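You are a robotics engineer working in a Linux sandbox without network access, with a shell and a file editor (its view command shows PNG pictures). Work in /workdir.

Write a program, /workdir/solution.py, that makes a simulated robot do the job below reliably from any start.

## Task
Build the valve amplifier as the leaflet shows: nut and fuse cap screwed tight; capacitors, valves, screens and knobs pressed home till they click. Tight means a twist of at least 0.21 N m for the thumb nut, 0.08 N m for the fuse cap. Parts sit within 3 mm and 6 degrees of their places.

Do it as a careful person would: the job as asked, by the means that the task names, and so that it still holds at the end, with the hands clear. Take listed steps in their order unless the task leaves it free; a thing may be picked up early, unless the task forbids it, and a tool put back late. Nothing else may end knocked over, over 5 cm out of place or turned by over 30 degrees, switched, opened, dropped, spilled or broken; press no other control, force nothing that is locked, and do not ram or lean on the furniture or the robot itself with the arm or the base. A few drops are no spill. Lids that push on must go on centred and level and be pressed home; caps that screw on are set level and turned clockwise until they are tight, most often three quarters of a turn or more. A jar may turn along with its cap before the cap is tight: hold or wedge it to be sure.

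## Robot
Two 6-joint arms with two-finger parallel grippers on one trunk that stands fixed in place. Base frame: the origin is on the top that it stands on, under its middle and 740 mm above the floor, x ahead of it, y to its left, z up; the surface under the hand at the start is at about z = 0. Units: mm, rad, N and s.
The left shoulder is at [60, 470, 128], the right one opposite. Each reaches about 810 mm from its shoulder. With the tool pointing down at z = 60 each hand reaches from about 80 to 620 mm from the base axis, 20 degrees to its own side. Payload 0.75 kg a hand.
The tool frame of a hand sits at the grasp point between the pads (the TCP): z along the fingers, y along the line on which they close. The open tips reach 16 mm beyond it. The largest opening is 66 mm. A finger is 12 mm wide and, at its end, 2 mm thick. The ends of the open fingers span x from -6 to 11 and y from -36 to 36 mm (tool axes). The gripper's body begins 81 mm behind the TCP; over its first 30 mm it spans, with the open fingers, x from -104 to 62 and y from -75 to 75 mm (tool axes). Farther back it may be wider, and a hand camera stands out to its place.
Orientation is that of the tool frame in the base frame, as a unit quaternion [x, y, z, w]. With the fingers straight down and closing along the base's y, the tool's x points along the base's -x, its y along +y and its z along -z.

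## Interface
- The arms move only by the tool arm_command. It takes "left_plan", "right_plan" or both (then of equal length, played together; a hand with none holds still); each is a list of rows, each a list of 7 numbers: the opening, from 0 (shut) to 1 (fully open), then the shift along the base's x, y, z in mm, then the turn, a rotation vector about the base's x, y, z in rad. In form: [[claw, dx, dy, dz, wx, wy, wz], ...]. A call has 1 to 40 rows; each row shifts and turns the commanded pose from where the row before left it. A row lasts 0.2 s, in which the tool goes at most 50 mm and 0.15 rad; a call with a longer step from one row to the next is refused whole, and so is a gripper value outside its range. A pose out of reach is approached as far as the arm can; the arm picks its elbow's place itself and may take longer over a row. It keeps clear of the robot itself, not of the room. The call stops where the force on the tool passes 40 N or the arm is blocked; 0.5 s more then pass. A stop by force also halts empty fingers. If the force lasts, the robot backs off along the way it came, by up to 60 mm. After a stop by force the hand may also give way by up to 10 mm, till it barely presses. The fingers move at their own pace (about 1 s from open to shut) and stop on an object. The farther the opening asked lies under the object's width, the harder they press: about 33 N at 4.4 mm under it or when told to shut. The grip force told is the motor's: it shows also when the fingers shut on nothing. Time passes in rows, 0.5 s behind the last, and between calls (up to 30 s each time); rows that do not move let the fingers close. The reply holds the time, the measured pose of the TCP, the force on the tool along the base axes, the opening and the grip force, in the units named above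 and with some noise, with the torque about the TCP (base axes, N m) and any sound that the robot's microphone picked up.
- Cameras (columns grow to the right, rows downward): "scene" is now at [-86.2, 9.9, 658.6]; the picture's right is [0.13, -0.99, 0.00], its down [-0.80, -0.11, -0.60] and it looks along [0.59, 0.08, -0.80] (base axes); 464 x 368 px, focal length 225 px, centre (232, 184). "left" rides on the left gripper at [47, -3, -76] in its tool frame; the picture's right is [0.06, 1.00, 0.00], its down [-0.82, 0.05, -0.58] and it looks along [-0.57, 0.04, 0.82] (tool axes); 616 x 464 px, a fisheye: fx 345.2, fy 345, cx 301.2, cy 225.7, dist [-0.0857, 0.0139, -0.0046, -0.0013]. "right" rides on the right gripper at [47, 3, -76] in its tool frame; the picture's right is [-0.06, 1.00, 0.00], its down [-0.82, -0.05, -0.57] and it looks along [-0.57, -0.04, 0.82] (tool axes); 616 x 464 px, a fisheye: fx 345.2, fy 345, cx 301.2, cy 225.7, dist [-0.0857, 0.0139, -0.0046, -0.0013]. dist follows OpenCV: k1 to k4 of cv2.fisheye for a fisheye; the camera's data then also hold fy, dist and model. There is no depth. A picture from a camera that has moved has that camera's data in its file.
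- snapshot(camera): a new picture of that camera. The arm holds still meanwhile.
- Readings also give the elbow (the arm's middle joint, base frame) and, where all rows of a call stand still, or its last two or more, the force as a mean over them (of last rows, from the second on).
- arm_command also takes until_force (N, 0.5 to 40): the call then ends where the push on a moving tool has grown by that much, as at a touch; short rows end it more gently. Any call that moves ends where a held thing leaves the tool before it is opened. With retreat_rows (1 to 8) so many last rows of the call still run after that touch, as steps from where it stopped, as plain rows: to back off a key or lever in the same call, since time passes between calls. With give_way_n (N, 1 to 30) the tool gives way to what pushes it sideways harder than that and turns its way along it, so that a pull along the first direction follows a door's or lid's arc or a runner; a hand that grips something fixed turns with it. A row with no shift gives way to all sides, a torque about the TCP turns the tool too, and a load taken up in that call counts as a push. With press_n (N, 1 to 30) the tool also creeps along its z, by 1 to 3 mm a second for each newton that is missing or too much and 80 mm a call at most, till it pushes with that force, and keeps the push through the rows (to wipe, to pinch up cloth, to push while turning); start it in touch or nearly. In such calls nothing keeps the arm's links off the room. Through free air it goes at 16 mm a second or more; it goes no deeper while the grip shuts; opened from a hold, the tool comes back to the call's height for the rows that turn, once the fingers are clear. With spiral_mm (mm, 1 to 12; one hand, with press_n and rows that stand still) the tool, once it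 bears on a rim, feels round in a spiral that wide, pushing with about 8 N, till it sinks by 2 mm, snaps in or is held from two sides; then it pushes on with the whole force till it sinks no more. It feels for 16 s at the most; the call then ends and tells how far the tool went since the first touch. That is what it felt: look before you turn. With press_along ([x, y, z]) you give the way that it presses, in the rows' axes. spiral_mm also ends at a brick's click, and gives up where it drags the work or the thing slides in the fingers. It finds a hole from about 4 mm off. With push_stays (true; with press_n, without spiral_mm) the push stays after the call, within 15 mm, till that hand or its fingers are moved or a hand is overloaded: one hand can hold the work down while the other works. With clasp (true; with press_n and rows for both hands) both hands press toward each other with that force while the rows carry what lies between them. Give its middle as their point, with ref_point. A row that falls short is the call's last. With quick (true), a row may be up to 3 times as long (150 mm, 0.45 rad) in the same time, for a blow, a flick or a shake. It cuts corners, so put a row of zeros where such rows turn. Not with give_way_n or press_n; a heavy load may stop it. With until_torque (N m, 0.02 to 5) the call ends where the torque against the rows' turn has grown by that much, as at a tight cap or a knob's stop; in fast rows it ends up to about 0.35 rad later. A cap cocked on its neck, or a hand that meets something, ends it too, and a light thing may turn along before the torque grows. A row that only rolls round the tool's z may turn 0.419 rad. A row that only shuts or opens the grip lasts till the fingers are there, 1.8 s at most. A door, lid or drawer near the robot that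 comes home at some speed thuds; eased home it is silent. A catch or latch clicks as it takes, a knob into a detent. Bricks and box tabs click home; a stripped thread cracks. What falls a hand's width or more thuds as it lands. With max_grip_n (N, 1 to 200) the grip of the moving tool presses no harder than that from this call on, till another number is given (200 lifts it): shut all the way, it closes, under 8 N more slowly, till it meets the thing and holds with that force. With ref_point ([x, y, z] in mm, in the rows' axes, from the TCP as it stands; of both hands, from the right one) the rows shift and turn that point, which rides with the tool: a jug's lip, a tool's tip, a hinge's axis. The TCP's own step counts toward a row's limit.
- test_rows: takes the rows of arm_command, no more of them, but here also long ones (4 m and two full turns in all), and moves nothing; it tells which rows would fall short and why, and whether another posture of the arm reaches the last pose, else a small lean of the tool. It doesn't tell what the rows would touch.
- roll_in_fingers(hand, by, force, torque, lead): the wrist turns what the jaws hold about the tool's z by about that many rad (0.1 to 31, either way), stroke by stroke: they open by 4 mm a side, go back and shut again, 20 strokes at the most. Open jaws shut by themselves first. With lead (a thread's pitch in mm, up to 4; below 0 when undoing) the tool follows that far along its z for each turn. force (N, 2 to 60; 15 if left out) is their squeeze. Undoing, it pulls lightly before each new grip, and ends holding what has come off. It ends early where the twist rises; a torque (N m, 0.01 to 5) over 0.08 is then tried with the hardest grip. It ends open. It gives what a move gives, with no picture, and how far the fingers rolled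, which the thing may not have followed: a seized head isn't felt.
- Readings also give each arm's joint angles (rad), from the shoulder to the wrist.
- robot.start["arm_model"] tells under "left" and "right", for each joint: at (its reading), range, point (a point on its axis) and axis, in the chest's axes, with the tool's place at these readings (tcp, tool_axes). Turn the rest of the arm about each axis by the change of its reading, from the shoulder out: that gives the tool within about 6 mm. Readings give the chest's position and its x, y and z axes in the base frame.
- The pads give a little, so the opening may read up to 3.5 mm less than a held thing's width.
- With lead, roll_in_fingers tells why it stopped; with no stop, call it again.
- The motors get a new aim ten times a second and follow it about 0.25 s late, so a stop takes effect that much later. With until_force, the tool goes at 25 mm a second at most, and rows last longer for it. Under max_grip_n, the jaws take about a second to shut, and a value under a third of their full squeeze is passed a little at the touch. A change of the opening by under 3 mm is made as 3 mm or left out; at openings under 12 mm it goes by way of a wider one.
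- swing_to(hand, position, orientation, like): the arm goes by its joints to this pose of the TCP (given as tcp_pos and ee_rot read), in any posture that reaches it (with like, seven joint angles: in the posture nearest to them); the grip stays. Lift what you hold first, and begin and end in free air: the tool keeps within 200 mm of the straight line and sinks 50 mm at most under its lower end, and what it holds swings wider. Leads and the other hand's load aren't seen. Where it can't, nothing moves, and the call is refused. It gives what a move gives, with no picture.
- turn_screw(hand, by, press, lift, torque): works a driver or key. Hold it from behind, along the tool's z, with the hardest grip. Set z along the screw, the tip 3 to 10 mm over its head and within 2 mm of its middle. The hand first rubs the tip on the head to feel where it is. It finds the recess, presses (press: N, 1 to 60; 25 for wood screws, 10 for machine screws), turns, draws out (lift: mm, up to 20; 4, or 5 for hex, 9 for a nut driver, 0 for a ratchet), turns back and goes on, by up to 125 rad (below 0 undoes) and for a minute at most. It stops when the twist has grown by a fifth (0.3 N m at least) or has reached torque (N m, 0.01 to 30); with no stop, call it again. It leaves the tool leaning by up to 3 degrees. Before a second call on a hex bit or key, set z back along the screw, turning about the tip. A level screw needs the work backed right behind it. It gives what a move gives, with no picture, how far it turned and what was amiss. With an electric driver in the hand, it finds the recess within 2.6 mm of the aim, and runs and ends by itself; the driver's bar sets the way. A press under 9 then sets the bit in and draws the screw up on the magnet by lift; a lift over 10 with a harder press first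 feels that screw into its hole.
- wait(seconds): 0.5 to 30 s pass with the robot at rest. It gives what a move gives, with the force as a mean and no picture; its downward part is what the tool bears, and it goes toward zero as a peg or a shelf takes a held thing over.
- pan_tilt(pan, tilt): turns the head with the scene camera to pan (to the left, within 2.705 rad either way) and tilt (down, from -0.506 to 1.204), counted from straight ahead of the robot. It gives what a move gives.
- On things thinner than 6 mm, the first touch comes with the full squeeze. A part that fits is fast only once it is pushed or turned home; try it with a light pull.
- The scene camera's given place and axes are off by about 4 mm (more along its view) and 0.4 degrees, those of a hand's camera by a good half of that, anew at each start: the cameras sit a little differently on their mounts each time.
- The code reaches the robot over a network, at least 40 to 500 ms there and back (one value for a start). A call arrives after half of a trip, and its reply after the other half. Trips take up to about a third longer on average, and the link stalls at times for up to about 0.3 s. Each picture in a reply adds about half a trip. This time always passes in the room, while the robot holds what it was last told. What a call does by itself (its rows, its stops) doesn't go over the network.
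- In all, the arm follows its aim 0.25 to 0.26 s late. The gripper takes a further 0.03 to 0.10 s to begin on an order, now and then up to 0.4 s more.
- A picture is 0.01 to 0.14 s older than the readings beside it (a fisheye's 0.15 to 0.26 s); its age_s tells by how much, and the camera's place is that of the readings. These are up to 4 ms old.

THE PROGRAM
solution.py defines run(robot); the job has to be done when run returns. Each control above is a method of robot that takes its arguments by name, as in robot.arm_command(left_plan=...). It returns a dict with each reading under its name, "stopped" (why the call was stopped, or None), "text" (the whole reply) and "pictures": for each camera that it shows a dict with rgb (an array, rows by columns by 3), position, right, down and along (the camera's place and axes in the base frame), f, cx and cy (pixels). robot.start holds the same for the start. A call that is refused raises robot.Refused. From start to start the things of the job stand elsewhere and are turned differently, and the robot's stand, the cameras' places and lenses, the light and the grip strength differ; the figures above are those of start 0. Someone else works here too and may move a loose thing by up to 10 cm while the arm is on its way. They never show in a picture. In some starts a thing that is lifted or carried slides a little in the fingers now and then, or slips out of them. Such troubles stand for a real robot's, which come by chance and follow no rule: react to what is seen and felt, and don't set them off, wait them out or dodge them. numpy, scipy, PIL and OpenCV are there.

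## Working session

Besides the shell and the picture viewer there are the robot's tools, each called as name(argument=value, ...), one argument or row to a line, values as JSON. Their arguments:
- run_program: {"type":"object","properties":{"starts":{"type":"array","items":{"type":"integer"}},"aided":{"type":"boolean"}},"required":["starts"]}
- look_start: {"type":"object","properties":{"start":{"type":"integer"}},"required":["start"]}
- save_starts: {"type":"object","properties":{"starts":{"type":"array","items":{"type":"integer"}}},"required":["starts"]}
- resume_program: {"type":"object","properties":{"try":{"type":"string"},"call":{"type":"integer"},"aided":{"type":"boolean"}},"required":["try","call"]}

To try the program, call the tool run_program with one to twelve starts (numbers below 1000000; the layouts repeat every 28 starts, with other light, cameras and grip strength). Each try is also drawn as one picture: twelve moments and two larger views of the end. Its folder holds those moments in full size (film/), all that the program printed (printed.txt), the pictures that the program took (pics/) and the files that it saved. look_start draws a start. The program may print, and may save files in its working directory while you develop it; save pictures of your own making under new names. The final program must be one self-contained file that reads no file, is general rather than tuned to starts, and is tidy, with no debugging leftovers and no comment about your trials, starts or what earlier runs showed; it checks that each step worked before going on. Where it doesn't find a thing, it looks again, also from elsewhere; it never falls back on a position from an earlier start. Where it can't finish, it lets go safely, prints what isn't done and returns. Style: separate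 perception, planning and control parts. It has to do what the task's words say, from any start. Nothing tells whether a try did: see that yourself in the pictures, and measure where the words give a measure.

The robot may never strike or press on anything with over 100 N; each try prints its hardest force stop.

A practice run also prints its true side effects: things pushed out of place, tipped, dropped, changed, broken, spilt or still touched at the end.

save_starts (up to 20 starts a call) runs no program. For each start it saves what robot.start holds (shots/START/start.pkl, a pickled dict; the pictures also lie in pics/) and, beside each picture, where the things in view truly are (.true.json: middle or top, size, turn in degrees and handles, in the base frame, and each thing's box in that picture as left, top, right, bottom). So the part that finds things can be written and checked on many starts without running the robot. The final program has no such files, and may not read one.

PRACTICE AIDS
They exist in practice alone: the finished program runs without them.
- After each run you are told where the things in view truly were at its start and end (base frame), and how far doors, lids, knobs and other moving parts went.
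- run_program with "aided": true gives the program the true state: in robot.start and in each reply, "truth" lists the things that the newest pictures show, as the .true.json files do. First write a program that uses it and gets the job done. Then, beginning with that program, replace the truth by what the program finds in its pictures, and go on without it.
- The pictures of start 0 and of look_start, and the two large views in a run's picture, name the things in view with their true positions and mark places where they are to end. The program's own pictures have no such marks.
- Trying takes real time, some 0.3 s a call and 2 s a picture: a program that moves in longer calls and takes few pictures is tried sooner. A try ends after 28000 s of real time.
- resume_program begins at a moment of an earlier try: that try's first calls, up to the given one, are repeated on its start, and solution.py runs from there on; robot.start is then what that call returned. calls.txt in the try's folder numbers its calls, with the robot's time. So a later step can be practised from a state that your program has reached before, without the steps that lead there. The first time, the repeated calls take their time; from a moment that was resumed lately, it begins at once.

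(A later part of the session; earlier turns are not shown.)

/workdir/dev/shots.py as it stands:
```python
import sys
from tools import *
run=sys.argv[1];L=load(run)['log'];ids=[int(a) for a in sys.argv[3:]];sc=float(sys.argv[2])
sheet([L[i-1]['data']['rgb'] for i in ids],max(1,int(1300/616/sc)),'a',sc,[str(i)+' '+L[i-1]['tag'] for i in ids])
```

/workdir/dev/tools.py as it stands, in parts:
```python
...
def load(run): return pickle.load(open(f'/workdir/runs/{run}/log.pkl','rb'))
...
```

run_program(
  starts=[0,23,9,12],
  aided=true,
)

```text
start 0: the program ran to its end; ended at 1606 s after 885 calls; force stops 1, the hardest at 44 N; side effects: none; picture: runs/014_start0/film.png
truly, at the start (base frame, mm): amplifier chassis middle [348.0, 50.0, 46.0], turned -90.0 degrees; ring transformer middle [306.0, 281.0, 15.0], turned -163.0 degrees; clamp disc middle [333.0, 503.0, 6.0], turned -27.0 degrees; fuse middle [368.0, -166.0, 20.0], turned -111.0 degrees; thumb nut middle [416.0, -222.0, 7.0], turned 70.0 degrees; blue capacitor middle [147.0, 90.0, 15.0], turned -35.0 degrees; blue capacitor middle [451.0, -152.0, 15.0], turned 165.0 degrees; red rectifier valve middle [221.0, -144.0, 13.0], turned 112.0 degrees; large black valve middle [598.0, 454.0, 16.0], turned 178.0 degrees; large black valve middle [409.0, 277.0, 16.0], turned 124.0 degrees; small green valve middle [514.0, 365.0, 10.0], turned -3.0 degrees; valve screen middle [107.0, -8.0, 15.0], turned 62.0 degrees; small green valve middle [358.0, -254.0, 10.0], turned -146.0 degrees; valve screen middle [171.0, 355.0, 15.0], turned -126.0 degrees; small green valve middle [223.0, 435.0, 10.0], turned 142.0 degrees; valve screen middle [537.0, -204.0, 15.0], turned 108.0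 degrees
truly, at the end (base frame, mm): amplifier chassis middle [364.0, 41.0, 46.0], turned -73.0 degrees; ring transformer middle [391.0, 163.0, 55.0], turned -156.0 degrees; clamp disc middle [391.0, 163.0, 76.0], turned -66.0 degrees; thumb nut middle [425.0, 125.0, 47.0], turned -30.0 degrees; blue capacitor middle [147.0, 90.0, 15.0], turned -34.0 degrees; blue capacitor middle [404.0, 73.0, 72.0], turned 139.0 degrees; red rectifier valve middle [180.0, -72.0, 31.0], turned -53.0 degrees; large black valve middle [598.0, 454.0, 16.0], turned 178.0 degrees; large black valve middle [161.0, 39.0, 16.0], turned -18.0 degrees; small green valve middle [500.0, 383.0, 23.0], turned 132.0 degrees; valve screen middle [348.0, 169.0, 54.0], turned -5.0 degrees; small green valve middle [358.0, -254.0, 10.0], turned -146.0 degrees; valve screen middle [171.0, 355.0, 15.0], turned -126.0 degrees; small green valve middle [223.0, 435.0, 10.0], turned 142.0 degrees; valve screen middle [537.0, -204.0, 15.0], turned 108.0 degrees; red knob middle [283.0, 124.0, 50.0], turned -95.0 degrees

start 23: the program did not end by itself; ended at 1257 s after 637 calls; force stops 1, the hardest at 40 N; side effects: va fuse cap on the floor; picture: runs/014_start23/film.png
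truly, at the start (base frame, mm): amplifier chassis middle [193.0, 60.0, 46.0], turned 101.0 degrees; ring transformer middle [564.0, 308.0, 15.0], turned 93.0 degrees; clamp disc middle [499.0, 417.0, 6.0], turned 3.0 degrees; fuse middle [373.0, -206.0, 20.0], turned -105.0 degrees; thumb nut middle [415.0, -13.0, 7.0], turned -95.0 degrees; blue capacitor middle [121.0, -193.0, 15.0], turned -163.0 degrees; blue capacitor middle [458.0, -104.0, 15.0], turned 81.0 degrees; red rectifier valve middle [543.0, -362.0, 13.0], turned -69.0 degrees; large black valve middle [269.0, 336.0, 16.0], turned 135.0 degrees; large black valve middle [93.0, 309.0, 16.0], turned -101.0 degrees; small green valve middle [386.0, 125.0, 10.0], turned 67.0 degrees; valve screen middle [302.0, -283.0, 15.0], turned -88.0 degrees; small green valve middle [367.0, -72.0, 10.0], turned 165.0 degrees; valve screen middle [326.0, 443.0, 15.0], turned 84.0 degrees; small green valve middle [447.0, 67.0, 10.0], turned -68.0 degrees; valve screen middle [503.0, -239.0, 15.0], turned 103.0 degrees
truly, at the end (base frame, mm): amplifier chassis middle [190.0, 99.0, 46.0], turned 97.0 degrees; ring transformer middle [145.0, -15.0, 55.0], turned 160.0 degrees; clamp disc middle [144.0, -16.0, 75.0], turned -72.0 degrees; fuse middle [56.0, 136.0, 3.0], turned 163.0 degrees; thumb nut middle [145.0, -16.0, 88.0], turned -98.0 degrees; blue capacitor middle [142.0, 41.0, 60.0], turned 10.0 degrees; blue capacitor middle [458.0, -104.0, 15.0], turned 81.0 degrees; red rectifier valve middle [457.0, -339.0, 31.0], turned 90.0 degrees; large black valve middle [269.0, 336.0, 16.0], turned 135.0 degrees; large black valve middle [93.0, 309.0, 16.0], turned -101.0 degrees; small green valve middle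 [386.0, 125.0, 10.0], turned 67.0 degrees; valve screen middle [229.0, 8.0, 55.0], turned -26.0 degrees; small green valve middle [377.0, -54.0, 23.0], turned -60.0 degrees; valve screen middle [326.0, 443.0, 15.0], turned 84.0 degrees; small green valve middle [447.0, 67.0, 10.0], turned -68.0 degrees; valve screen middle [503.0, -239.0, 15.0], turned 103.0 degrees

start 9: the program did not end by itself; ended at 1165 s after 547 calls; force stops 1, the hardest at 42 N; side effects: none; picture: runs/014_start9/film.png
truly, at the start (base frame, mm): amplifier chassis middle [235.0, 74.0, 46.0], turned 2.0 degrees; ring transformer middle [359.0, 274.0, 15.0], turned -121.0 degrees; clamp disc middle [225.0, 264.0, 6.0], turned 164.0 degrees; fuse middle [363.0, -186.0, 20.0], turned -126.0 degrees; thumb nut middle [437.0, -277.0, 7.0], turned -100.0 degrees; blue capacitor middle [468.0, -48.0, 15.0], turned 93.0 degrees; blue capacitor middle [501.0, -140.0, 15.0], turned 6.0 degrees; red rectifier valve middle [160.0, -121.0, 13.0], turned -1.0 degrees; large black valve middle [599.0, 377.0, 16.0], turned 14.0 degrees; large black valve middle [389.0, 366.0, 16.0], turned -147.0 degrees; small green valve middle [295.0, 434.0, 10.0], turned -71.0 degrees; valve screen middle [263.0, -292.0, 15.0], turned 71.0 degrees; small green valve middle [327.0, -93.0, 10.0], turned 103.0 degrees; valve screen middle [495.0, 385.0, 15.0], turned -54.0 degrees; small green valve middle [494.0, 197.0, 10.0], turned 121.0 degrees; valve screen middle [421.0, -144.0, 15.0], turned -90.0 degrees
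truly, at the end (base frame, mm): amplifier chassis middle [220.0, 58.0, 46.0], turned 10.0 degrees; ring transformer middle [103.0, 99.0, 55.0], turned -163.0 degrees; clamp disc middle [103.0, 99.0, 76.0], turned 143.0 degrees; fuse middle [331.0, 149.0, 46.0], turned -134.0 degrees; thumb nut middle [103.0, 98.0, 88.0], turned -14.0 degrees; blue capacitor middle [217.0, 133.0, 63.0], turned -102.0 degrees; blue capacitor middle [501.0, -140.0, 15.0], turned 6.0 degrees; red rectifier valve middle [160.0, -121.0, 13.0], turned -1.0 degrees; large black valve middle [599.0, 377.0, 16.0], turned 14.0 degrees; large black valve middle [389.0, 366.0, 16.0], turned -147.0 degrees; small green valve middle [295.0, 434.0, 10.0], turned -71.0 degrees; valve screen middle [263.0, -292.0, 15.0], turned 71.0 degrees; small green valve middle [261.0, -98.0, 23.0], turned -44.0 degrees; valve screen middle [495.0, 385.0, 15.0], turned -54.0 degrees; small green valve middle [494.0, 197.0, 10.0], turned 121.0 degrees; red knob middle [208.0, -271.0, 10.0], turned -133.0 degrees

start 12: the program did not end by itself; ended at 975 s after 548 calls; force stops 0; side effects: none; picture: runs/014_start12/film.png
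truly, at the start (base frame, mm): amplifier chassis middle [200.0, 192.0, 46.0], turned 2.0 degrees; ring transformer middle [306.0, 457.0, 15.0], turned 42.0 degrees; clamp disc middle [242.0, 372.0, 6.0], turned 84.0 degrees; fuse middle [229.0, -4.0, 20.0], turned -97.0 degrees; thumb nut middle [347.0, -245.0, 7.0], turned 11.0 degrees; blue capacitor middle [435.0, 208.0, 15.0], turned 135.0 degrees; blue capacitor middle [202.0, -238.0, 15.0], turned 147.0 degrees; red rectifier valve middle [403.0, -20.0, 13.0], turned 121.0 degrees; large black valve middle [627.0, 432.0, 16.0], turned -108.0 degrees; large black valve middle [238.0, 558.0, 16.0], turned -43.0 degrees; small green valve middle [451.0, 94.0, 10.0], turned 129.0 degrees; valve screen middle [445.0, -251.0, 15.0], turned 0.0 degrees; small green valve middle [135.0, 14.0, 10.0], turned 28.0 degrees; valve screen middle [393.0, 405.0, 15.0], turned 144.0 degrees; small green valve middle [469.0, 298.0, 10.0], turned -153.0 degrees; valve screen middle [461.0, 0.0, 15.0], turned 107.0 degrees
truly, at the end (base frame, mm): amplifier chassis middle [200.0, 169.0, 46.0], turned 10.0 degrees; ring transformer middle [83.0, 209.0, 55.0], turned -29.0 degrees; clamp disc middle [83.0, 209.0, 75.0], turned 42.0 degrees; thumb nut middle [83.0, 209.0, 88.0], turned 14.0 degrees; blue capacitor middle [184.0, 262.0, 63.0], turned 36.0 degrees; blue capacitor middle [202.0, -238.0, 15.0], turned 147.0 degrees; red rectifier valve middle [403.0, -20.0, 13.0], turned 121.0 degrees; large black valve middle [627.0, 432.0, 16.0], turned -108.0 degrees; large black valve middle [238.0, 558.0, 16.0], turned -43.0 degrees; small green valve middle [451.0, 94.0, 10.0], turned 129.0 degrees; valve screen middle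 [445.0, -251.0, 15.0], turned 0.0 degrees; small green valve middle [144.0, 19.0, 23.0], turned 12.0 degrees; valve screen middle [393.0, 405.0, 15.0], turned 144.0 degrees; small green valve middle [469.0, 298.0, 10.0], turned -153.0 degrees; valve screen middle [461.0, 0.0, 15.0], turned 107.0 degrees; red knob middle [263.0, -67.0, 10.0], turned 28.0 degrees
```

```bash
cd /workdir/runs; ls 014_start23 014_start0; cat 014_start23/printed.txt | tail; tail -n 3 014_start{23,9,12}/calls.txt | cut -c1-300; cut -c1-260 014_start0/notes.txt | head -210
```

```text
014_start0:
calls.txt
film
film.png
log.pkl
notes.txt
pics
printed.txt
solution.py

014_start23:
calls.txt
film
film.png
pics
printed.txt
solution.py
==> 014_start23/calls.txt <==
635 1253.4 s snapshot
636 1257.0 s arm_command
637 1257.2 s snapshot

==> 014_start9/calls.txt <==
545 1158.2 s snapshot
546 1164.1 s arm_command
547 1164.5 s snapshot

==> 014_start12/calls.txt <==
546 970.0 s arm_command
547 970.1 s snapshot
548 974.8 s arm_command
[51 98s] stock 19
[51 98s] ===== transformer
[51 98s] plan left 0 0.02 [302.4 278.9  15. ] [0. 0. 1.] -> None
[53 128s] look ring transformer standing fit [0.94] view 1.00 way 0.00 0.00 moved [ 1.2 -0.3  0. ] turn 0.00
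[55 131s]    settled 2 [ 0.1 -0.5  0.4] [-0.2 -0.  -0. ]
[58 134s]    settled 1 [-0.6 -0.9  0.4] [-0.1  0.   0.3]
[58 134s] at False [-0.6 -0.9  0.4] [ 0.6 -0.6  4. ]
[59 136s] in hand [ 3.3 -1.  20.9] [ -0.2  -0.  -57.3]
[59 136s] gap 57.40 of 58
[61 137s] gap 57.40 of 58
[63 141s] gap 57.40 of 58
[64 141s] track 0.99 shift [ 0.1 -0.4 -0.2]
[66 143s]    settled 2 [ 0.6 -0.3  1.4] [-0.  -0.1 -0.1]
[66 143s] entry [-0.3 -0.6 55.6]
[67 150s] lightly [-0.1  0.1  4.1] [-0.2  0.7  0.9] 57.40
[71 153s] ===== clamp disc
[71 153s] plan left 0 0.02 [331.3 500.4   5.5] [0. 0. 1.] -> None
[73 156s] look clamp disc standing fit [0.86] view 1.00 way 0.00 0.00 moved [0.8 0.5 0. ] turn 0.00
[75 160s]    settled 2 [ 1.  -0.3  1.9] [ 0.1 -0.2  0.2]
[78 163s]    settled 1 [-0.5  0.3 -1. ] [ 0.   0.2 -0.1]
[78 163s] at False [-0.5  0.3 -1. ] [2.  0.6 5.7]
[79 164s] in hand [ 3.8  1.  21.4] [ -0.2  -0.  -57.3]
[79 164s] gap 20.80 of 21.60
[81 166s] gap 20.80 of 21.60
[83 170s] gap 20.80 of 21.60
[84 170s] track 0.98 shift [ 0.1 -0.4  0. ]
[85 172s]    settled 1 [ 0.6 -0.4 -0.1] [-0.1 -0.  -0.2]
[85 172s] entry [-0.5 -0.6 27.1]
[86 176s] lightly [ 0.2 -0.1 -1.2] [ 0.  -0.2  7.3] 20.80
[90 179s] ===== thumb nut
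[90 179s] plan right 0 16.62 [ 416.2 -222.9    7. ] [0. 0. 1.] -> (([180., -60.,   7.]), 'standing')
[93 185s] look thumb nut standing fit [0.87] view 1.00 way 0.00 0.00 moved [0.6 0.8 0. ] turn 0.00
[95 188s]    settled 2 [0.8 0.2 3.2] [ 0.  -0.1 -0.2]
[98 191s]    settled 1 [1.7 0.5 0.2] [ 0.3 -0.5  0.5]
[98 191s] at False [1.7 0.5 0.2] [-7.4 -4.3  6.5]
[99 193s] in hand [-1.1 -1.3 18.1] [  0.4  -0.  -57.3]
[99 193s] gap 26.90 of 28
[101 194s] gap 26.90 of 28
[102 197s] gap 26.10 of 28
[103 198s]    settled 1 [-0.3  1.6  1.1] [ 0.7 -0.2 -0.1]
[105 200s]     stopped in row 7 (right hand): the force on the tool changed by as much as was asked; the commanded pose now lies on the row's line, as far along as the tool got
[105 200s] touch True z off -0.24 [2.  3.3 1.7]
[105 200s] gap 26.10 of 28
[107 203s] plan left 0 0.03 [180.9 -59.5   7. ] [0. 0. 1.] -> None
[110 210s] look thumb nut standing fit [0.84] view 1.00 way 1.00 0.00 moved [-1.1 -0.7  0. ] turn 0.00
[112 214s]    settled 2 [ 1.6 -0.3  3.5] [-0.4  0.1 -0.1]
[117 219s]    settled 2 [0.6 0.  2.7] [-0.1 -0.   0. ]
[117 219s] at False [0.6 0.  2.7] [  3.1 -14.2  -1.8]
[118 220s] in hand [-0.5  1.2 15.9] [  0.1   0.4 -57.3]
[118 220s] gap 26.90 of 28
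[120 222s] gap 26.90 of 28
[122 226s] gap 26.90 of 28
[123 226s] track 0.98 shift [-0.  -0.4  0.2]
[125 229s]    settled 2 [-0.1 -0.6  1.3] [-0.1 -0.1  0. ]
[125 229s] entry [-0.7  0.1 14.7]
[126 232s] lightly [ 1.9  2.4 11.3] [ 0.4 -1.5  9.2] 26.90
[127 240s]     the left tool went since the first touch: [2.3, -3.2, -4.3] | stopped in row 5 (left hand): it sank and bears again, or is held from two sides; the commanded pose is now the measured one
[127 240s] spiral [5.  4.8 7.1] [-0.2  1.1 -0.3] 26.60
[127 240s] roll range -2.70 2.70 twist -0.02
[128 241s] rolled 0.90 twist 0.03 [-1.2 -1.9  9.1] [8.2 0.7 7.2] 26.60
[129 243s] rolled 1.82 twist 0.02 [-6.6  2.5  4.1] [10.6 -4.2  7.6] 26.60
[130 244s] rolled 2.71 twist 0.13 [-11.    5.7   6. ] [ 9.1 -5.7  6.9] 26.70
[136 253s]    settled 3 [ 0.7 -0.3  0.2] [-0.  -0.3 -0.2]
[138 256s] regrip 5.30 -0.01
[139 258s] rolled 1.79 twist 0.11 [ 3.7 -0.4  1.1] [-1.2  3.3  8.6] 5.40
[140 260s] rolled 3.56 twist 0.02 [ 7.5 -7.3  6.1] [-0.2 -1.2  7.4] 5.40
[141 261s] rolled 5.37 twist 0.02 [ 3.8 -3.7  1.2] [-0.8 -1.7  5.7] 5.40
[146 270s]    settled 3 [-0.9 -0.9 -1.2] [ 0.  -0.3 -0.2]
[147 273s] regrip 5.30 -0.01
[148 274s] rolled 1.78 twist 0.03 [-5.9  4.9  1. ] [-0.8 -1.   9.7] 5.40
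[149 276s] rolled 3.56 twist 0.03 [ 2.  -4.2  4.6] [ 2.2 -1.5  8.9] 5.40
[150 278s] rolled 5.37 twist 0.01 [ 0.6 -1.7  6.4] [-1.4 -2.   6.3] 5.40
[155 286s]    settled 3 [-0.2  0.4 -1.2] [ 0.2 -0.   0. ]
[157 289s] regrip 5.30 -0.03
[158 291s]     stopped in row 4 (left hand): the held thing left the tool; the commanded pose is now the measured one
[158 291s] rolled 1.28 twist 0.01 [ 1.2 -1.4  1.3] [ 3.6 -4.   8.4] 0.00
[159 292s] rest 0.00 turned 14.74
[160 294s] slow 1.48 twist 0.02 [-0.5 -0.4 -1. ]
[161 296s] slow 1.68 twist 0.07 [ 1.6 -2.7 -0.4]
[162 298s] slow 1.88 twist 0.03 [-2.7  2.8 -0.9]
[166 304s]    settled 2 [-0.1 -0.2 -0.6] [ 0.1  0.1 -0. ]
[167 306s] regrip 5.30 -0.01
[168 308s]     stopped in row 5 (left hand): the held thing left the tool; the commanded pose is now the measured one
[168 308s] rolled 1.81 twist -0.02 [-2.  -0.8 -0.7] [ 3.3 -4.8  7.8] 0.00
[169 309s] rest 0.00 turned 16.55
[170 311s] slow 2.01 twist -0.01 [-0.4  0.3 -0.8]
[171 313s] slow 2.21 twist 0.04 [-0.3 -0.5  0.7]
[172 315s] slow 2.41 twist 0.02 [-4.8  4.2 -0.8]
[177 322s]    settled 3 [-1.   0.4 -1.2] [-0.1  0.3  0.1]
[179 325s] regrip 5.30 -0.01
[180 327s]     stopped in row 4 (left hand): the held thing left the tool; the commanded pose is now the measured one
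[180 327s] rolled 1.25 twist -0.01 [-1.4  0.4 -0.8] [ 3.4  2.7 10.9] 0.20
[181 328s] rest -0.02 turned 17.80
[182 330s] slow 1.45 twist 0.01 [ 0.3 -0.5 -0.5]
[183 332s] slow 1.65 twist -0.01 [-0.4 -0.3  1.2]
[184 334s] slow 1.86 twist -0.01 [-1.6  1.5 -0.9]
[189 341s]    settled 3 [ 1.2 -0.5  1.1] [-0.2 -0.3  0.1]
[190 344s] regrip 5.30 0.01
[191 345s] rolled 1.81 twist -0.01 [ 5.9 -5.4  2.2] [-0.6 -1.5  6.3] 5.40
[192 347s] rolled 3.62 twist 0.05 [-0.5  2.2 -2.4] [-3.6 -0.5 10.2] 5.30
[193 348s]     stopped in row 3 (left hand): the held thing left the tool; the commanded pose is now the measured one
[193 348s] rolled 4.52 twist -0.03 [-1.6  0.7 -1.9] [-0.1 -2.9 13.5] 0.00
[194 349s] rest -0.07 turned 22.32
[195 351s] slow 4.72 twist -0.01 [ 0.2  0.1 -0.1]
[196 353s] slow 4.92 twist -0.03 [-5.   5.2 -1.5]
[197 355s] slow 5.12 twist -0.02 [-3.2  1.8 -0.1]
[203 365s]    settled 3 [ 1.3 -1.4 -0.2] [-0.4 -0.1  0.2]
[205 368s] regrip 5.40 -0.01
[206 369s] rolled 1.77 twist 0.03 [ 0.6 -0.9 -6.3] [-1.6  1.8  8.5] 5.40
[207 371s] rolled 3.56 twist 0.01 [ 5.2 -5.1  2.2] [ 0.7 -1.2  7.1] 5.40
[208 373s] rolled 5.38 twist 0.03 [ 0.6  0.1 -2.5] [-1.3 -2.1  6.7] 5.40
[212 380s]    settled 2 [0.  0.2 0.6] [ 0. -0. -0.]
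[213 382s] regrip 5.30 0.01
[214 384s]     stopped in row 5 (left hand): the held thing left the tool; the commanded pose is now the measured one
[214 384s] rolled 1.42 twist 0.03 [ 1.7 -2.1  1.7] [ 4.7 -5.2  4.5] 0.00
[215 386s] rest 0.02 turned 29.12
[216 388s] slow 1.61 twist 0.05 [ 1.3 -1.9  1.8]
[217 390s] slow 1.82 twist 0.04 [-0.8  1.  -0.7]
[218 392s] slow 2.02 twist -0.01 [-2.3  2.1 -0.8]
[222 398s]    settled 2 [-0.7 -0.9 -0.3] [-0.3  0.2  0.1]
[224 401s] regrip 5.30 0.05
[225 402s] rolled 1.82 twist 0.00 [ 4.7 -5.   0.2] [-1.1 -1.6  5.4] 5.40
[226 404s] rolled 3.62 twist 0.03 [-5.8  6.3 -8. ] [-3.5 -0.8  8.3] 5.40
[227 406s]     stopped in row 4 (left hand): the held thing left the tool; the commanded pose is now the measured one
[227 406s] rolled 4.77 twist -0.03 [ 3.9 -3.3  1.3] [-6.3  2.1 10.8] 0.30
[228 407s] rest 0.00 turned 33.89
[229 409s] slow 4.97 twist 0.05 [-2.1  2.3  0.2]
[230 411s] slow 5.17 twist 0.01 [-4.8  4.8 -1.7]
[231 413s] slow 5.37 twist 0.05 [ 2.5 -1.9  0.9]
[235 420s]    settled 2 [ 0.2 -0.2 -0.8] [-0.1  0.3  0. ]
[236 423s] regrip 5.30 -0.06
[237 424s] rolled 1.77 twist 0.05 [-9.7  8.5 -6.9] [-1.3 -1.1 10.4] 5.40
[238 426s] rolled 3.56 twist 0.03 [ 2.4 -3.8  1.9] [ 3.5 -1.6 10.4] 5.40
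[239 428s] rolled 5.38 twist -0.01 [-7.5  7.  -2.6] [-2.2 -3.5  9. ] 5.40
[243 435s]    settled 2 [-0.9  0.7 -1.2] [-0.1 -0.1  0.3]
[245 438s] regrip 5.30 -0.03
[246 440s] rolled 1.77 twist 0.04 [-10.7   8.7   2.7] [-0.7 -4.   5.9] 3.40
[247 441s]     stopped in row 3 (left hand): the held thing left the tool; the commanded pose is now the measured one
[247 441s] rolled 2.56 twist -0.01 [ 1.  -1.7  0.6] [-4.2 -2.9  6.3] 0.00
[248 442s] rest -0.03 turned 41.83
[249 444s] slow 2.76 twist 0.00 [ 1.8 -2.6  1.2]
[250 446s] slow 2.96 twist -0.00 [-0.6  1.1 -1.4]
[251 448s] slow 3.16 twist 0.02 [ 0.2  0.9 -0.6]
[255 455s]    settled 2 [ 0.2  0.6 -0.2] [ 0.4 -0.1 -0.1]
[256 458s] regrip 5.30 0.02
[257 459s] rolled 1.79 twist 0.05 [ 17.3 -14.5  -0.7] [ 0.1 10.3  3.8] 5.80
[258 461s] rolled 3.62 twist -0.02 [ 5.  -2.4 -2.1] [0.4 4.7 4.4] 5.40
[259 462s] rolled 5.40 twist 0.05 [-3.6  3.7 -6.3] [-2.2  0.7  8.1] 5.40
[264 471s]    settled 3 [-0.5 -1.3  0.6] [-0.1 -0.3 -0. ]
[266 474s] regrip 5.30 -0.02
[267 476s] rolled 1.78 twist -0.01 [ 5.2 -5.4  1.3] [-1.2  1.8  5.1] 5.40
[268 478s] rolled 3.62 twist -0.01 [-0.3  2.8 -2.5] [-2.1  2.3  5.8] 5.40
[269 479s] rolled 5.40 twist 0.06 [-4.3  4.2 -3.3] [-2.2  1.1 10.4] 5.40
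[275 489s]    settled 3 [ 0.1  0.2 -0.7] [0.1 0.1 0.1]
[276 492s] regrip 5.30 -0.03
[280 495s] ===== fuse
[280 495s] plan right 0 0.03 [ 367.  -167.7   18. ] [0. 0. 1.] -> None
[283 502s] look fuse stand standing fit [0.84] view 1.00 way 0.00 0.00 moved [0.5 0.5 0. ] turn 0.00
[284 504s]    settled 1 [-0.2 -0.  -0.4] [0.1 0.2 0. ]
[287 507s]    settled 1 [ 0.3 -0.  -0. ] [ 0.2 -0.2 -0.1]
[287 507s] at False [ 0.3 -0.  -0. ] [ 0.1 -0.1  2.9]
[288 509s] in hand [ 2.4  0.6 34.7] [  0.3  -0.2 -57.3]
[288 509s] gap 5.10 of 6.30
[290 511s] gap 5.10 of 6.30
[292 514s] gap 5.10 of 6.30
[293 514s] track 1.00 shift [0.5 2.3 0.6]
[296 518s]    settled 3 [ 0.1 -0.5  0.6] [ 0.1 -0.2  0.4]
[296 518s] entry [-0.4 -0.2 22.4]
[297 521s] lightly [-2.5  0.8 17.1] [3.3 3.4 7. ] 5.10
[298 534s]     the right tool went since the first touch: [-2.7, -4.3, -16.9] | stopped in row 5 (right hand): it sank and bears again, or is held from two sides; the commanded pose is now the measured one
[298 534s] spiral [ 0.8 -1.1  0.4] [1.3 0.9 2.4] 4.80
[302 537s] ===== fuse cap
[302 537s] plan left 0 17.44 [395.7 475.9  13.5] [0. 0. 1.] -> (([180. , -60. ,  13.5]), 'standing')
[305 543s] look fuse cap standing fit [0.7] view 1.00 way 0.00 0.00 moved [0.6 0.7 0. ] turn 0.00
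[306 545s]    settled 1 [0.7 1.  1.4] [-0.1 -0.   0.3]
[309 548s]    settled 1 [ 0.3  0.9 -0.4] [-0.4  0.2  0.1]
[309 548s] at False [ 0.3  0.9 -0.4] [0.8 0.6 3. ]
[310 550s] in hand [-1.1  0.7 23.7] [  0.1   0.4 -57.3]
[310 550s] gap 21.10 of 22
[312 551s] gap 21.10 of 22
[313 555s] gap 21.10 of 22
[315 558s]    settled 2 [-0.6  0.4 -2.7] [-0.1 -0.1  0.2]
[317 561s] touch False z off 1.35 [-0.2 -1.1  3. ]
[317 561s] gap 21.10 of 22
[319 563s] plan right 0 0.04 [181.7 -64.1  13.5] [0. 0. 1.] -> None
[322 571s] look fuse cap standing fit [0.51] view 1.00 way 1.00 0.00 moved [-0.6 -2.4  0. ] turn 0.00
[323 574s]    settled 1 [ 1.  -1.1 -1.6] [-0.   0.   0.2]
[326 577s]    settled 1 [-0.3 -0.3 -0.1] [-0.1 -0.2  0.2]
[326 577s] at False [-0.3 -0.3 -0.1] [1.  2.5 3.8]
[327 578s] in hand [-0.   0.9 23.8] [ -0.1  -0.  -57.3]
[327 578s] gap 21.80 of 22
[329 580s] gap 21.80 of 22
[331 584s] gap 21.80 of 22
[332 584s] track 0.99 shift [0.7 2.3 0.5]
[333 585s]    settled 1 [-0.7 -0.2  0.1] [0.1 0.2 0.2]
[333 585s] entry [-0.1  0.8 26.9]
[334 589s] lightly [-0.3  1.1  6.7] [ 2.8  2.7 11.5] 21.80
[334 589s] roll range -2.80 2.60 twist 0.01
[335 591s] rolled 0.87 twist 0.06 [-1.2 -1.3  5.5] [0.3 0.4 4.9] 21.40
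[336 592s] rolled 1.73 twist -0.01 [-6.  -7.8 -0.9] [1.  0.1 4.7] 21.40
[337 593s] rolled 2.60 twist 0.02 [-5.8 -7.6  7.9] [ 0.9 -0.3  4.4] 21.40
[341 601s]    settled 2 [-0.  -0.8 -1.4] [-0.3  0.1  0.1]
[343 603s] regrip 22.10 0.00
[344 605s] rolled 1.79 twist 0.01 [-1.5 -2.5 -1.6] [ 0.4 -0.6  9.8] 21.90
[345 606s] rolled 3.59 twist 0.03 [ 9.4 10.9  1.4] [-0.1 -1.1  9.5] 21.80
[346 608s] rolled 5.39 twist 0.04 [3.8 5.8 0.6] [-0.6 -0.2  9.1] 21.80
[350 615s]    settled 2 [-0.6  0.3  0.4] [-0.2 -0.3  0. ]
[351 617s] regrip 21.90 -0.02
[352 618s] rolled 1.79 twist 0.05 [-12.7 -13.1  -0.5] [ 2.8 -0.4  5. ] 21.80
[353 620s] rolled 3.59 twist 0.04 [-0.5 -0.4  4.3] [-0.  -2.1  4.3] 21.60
```

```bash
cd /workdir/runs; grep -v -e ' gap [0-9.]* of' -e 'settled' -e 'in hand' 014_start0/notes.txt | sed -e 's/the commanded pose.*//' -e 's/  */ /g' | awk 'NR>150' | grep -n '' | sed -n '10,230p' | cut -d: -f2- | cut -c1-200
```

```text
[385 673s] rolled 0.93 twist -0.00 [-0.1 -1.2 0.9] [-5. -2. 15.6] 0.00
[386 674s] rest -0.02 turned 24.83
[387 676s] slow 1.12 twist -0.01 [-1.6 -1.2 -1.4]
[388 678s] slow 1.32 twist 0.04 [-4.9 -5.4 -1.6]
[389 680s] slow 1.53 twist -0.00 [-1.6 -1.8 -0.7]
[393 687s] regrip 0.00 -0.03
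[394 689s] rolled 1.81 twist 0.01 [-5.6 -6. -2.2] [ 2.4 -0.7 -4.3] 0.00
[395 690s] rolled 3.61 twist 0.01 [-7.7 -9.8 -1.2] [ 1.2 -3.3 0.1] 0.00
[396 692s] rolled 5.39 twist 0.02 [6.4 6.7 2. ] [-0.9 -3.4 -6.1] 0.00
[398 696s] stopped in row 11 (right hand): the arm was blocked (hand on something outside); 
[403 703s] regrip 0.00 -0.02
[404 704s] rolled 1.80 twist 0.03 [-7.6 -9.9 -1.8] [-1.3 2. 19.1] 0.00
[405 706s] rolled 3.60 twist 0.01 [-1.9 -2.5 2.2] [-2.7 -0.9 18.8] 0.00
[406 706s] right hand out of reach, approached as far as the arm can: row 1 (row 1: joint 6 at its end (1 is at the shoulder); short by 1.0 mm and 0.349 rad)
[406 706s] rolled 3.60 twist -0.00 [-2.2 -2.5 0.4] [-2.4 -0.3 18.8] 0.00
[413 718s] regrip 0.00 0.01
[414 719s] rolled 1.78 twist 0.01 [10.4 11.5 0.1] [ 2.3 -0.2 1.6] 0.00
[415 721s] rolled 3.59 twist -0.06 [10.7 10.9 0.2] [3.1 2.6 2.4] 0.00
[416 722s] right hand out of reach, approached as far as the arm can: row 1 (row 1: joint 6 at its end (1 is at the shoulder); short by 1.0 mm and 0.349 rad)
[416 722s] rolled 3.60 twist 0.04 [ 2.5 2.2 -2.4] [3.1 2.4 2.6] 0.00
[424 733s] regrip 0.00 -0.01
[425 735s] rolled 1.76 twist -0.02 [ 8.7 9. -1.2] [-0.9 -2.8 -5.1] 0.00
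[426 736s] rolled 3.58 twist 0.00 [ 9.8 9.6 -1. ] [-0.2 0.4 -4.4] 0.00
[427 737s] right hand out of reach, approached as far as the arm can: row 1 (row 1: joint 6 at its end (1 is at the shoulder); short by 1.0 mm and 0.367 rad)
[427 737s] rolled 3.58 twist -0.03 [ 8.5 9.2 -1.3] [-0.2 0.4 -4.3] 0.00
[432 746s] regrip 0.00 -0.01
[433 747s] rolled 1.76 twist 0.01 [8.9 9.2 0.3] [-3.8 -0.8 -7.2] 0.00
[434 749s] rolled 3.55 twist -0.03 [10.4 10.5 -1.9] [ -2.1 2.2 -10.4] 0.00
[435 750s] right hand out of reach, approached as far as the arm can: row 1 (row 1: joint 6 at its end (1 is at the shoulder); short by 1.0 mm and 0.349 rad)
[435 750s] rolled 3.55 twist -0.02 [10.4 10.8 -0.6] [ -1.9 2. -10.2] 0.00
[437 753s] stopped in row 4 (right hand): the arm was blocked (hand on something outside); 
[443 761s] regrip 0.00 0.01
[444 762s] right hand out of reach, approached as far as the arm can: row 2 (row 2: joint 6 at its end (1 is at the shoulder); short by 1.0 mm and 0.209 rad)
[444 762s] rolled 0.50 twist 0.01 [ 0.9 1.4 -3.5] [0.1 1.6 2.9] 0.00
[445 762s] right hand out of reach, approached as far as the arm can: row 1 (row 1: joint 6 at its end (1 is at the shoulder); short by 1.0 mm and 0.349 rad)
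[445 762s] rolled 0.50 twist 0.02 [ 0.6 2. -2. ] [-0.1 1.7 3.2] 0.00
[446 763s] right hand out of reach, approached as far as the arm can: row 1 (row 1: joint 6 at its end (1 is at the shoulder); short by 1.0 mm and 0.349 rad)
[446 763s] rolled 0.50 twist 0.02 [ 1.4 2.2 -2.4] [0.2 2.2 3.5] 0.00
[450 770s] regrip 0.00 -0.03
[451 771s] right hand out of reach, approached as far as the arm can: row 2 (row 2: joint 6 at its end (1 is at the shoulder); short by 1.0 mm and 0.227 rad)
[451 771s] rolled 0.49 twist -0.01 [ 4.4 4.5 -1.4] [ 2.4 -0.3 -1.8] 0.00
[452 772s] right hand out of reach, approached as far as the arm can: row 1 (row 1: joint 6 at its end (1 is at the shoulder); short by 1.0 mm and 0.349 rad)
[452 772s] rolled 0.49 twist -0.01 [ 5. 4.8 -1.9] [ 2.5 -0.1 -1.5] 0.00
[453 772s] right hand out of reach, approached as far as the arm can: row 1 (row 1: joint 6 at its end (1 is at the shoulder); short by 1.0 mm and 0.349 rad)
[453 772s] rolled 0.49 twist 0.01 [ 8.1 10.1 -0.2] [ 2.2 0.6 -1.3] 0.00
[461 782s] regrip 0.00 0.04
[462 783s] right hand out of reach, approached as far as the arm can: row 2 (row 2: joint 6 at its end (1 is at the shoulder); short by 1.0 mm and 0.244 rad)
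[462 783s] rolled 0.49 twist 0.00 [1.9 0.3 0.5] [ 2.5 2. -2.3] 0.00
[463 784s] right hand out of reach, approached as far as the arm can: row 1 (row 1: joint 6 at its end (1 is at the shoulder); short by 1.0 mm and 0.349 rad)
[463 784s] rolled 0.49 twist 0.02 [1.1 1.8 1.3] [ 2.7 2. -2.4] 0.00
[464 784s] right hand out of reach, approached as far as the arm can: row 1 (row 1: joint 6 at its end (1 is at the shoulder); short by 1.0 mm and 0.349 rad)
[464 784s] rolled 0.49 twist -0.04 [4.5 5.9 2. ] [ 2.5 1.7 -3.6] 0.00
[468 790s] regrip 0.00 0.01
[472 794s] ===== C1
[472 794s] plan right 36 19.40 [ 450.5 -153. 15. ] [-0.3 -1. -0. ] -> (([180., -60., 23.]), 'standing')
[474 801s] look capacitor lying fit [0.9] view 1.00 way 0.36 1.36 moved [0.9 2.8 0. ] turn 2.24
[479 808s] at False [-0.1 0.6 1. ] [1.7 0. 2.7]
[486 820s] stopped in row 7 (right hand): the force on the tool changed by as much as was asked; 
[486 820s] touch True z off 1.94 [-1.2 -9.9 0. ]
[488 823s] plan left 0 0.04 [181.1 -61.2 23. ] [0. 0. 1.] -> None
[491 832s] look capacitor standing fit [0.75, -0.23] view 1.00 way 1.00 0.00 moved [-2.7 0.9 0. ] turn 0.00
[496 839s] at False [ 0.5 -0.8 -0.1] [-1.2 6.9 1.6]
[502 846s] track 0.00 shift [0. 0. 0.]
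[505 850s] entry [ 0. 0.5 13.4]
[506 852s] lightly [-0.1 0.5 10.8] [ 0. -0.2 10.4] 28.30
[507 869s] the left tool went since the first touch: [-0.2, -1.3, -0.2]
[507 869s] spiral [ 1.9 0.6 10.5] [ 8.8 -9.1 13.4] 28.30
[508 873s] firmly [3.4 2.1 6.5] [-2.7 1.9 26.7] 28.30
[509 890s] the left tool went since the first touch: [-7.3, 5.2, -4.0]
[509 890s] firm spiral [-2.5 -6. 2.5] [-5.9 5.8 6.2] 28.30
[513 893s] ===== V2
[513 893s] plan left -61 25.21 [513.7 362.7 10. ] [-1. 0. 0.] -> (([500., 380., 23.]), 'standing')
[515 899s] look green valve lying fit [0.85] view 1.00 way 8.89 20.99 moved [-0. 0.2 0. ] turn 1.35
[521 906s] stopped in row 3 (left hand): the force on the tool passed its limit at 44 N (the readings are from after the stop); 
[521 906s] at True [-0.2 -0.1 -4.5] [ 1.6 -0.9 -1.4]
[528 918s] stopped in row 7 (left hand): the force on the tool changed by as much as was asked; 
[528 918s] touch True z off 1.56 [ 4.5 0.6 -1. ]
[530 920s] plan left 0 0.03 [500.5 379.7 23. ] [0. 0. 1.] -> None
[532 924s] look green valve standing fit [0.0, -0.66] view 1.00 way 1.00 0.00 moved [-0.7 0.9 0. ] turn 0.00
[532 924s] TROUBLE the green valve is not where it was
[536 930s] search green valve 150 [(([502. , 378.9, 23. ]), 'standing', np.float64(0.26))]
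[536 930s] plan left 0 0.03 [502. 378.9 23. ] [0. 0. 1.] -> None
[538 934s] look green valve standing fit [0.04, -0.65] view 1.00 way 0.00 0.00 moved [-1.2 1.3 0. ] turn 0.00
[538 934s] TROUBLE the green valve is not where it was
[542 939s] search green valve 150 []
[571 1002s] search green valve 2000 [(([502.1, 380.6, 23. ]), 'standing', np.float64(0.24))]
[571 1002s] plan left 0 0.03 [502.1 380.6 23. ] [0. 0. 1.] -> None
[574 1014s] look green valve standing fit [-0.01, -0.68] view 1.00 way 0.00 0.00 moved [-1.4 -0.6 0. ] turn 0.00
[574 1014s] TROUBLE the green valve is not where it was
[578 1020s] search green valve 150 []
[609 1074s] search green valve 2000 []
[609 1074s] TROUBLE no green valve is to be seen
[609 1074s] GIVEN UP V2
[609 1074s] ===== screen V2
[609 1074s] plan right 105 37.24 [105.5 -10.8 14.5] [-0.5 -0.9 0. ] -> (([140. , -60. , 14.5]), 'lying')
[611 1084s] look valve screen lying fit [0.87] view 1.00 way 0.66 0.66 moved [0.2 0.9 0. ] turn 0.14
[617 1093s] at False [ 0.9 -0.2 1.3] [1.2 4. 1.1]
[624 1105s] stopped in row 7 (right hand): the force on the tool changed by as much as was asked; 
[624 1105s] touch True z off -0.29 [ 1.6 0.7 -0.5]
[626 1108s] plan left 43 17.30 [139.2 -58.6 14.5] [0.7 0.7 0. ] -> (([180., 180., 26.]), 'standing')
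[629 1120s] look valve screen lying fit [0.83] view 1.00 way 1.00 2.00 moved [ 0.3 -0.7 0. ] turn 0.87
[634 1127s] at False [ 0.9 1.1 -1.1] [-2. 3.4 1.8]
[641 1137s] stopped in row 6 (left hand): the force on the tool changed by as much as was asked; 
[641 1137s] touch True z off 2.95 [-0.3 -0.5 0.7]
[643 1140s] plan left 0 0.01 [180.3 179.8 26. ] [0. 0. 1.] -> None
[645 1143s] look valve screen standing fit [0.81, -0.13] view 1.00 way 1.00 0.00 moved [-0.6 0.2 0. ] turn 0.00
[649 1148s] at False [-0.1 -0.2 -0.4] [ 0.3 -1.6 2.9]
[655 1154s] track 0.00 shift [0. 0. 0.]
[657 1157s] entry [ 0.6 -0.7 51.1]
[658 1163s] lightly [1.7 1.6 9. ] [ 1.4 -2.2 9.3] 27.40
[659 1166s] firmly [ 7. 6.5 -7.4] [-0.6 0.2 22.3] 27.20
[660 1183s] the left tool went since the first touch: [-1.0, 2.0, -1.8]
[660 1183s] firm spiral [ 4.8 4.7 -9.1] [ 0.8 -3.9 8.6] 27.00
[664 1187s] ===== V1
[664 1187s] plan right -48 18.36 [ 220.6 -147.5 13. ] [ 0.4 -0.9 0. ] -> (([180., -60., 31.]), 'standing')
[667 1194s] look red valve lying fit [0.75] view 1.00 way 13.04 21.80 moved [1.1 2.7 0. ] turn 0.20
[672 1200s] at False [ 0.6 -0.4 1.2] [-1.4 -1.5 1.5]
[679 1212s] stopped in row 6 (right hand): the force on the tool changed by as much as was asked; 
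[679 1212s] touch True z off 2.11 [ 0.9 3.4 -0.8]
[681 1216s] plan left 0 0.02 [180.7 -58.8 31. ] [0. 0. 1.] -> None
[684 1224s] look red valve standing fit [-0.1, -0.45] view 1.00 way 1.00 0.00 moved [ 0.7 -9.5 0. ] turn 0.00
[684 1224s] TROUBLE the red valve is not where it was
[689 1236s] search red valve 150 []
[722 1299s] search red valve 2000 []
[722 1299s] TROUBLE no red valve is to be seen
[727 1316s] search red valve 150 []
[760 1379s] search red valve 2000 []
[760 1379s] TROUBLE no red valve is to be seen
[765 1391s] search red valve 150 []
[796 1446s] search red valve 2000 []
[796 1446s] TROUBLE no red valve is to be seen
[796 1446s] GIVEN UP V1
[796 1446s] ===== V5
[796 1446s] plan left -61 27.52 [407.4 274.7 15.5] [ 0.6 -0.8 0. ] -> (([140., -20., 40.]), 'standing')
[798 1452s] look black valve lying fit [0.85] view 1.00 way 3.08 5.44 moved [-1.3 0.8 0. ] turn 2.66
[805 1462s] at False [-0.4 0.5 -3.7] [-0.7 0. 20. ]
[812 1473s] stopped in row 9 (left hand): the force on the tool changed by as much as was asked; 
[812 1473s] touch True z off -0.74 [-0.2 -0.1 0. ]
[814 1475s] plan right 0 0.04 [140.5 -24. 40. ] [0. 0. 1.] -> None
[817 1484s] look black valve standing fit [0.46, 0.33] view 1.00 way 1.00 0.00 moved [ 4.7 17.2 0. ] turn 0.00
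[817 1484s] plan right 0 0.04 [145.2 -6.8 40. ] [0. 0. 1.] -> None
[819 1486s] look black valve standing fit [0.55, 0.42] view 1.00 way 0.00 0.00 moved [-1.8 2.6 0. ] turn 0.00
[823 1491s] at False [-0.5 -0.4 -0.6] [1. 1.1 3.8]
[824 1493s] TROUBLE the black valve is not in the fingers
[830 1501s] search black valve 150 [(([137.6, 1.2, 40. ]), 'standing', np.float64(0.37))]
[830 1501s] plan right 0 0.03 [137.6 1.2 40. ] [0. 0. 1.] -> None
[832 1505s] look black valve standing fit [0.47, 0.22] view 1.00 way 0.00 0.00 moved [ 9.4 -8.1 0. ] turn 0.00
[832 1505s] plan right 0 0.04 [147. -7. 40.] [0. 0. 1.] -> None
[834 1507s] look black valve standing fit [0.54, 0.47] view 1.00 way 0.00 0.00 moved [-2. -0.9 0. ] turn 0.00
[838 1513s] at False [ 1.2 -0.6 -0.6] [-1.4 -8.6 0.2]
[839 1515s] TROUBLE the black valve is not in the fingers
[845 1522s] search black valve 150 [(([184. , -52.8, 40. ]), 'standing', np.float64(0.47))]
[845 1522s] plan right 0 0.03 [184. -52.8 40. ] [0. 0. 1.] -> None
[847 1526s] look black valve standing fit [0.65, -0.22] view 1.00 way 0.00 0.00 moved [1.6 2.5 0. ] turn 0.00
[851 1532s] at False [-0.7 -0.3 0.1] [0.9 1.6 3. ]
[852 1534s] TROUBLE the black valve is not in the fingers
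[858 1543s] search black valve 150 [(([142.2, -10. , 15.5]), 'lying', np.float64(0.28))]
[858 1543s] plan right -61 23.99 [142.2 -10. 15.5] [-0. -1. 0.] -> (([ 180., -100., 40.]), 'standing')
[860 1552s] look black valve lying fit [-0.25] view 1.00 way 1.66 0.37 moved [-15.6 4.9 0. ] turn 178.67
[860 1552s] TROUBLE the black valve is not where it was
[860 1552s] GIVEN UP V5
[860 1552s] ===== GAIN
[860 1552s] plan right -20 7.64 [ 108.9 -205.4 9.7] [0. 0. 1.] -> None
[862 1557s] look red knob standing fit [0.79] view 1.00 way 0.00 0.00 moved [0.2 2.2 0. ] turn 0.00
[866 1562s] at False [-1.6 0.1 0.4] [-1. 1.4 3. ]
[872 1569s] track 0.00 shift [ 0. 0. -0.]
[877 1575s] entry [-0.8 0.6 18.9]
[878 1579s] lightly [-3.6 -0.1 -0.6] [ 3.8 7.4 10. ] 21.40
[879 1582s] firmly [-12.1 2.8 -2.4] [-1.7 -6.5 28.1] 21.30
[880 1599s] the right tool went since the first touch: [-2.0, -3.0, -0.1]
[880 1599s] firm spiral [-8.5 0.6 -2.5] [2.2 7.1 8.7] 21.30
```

```bash
cd /workdir/dev; python3 shots.py 014_start0 0.68 532 684 817 847 645 491; cp ../v/a.png ../v/b.png; grep -v -e ' gap [0-9.]* of' -e 'settled' -e 'in hand' ../runs/014_start0/notes.txt | sed -e 's/the commanded pose.*//' -e 's/  */ /g' | sed -n '146,160p' | cut -c1-200; python3 - <<'E'
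from tools import *
L=load('014_start0')['log']
print([(i+1,e['tag']) for i,e in enumerate(L) if e['kind']=='snapshot' and 'cap' in e['tag']])
last=None
for i,e in enumerate(L):
    t=e['o'].get('truth')
    if t:
        for x in (t if isinstance(t,list) else t.get('things',[])):
            if 'chassis' in x['name']:
                c=(x['centre'],x.get('yaw',x.get('turn')))
                if c!=last: print(i+1,c);last=c
E
```

```text
[362 633s] rolled 1.79 twist 0.02 [-2.5 -3.9 -3.8] [-0.7 -3.8 6.2] 21.80
[363 635s] rolled 3.59 twist 0.06 [6.8 5.8 2.5] [ 1.8 -1.7 5.7] 21.80
[364 637s] rolled 5.39 twist 0.05 [ 0.1 -1.3 1.5] [ 3.9 -4.1 5.3] 21.80
[369 646s] regrip 20.60 0.02
[370 647s] rolled 1.79 twist 0.09 [-2.6 -4.9 2.2] [ 7.1 -0.5 4.3] 20.60
[371 650s] rolled 3.58 twist 0.06 [-6.2 -5.6 0.5] [-1.2 -6.9 4.2] 19.40
[372 652s] stopped in row 5 (right hand): the held thing left the tool; 
[372 652s] rolled 5.12 twist -0.04 [0.5 0.9 0.4] [-16.8 -6.7 5.5] 0.00
[373 653s] rest 0.01 turned 23.90
[374 655s] slow 5.32 twist 0.04 [-2.1 -1.7 0.2]
[375 657s] slow 5.52 twist 0.02 [7.5 9.6 4.9]
[376 659s] slow 5.72 twist 0.03 [-2.6 -2.8 0.2]
[384 671s] regrip 17.00 -0.01
[385 673s] stopped in row 3 (right hand): the held thing left the tool; 
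[385 673s] rolled 0.93 twist -0.00 [-0.1 -1.2 0.9] [-5. -2. 15.6] 0.00
[(305, 'look fuse cap'), (307, 'above fuse cap'), (311, 'gripped fuse cap'), (316, 'put fuse cap'), (322, 'look fuse cap'), (324, 'above fuse cap'), (328, 'gripped fuse cap'), (332, 'track fuse cap'), (342, 'stroke fuse cap'), (360, 'stroke fuse cap'), (383, 'stroke fuse cap'), (402, 'stroke fuse cap'), (423, 'stroke fuse cap'), (442, 'stroke fuse cap'), (460, 'stroke fuse cap'), (472, 'after fuse cap')]
1 ([348.0, 50.0, 46.0], -90.0)
140 ([347.0, 50.0, 46.0], -90.0)
148 ([347.0, 51.0, 46.0], -90.0)
150 ([348.0, 51.0, 46.0], -90.0)
206 ([347.0, 51.0, 46.0], -90.0)
239 ([348.0, 51.0, 46.0], -90.0)
247 ([349.0, 51.0, 46.0], -90.0)
252 ([352.0, 50.0, 46.0], -91.0)
257 ([351.0, 51.0, 46.0], -91.0)
259 ([350.0, 52.0, 46.0], -90.0)
269 ([349.0, 52.0, 46.0], -90.0)
362 ([348.0, 51.0, 46.0], -91.0)
363 ([347.0, 51.0, 46.0], -91.0)
364 ([348.0, 51.0, 46.0], -91.0)
370 ([349.0, 52.0, 46.0], -90.0)
371 ([351.0, 53.0, 46.0], -90.0)
372 ([349.0, 50.0, 46.0], -91.0)
378 ([359.0, 55.0, 46.0], -87.0)
390 ([361.0, 56.0, 46.0], -86.0)
391 ([364.0, 57.0, 46.0], -85.0)
398 ([369.0, 57.0, 46.0], -83.0)
437 ([364.0, 41.0, 46.0], -73.0)
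```

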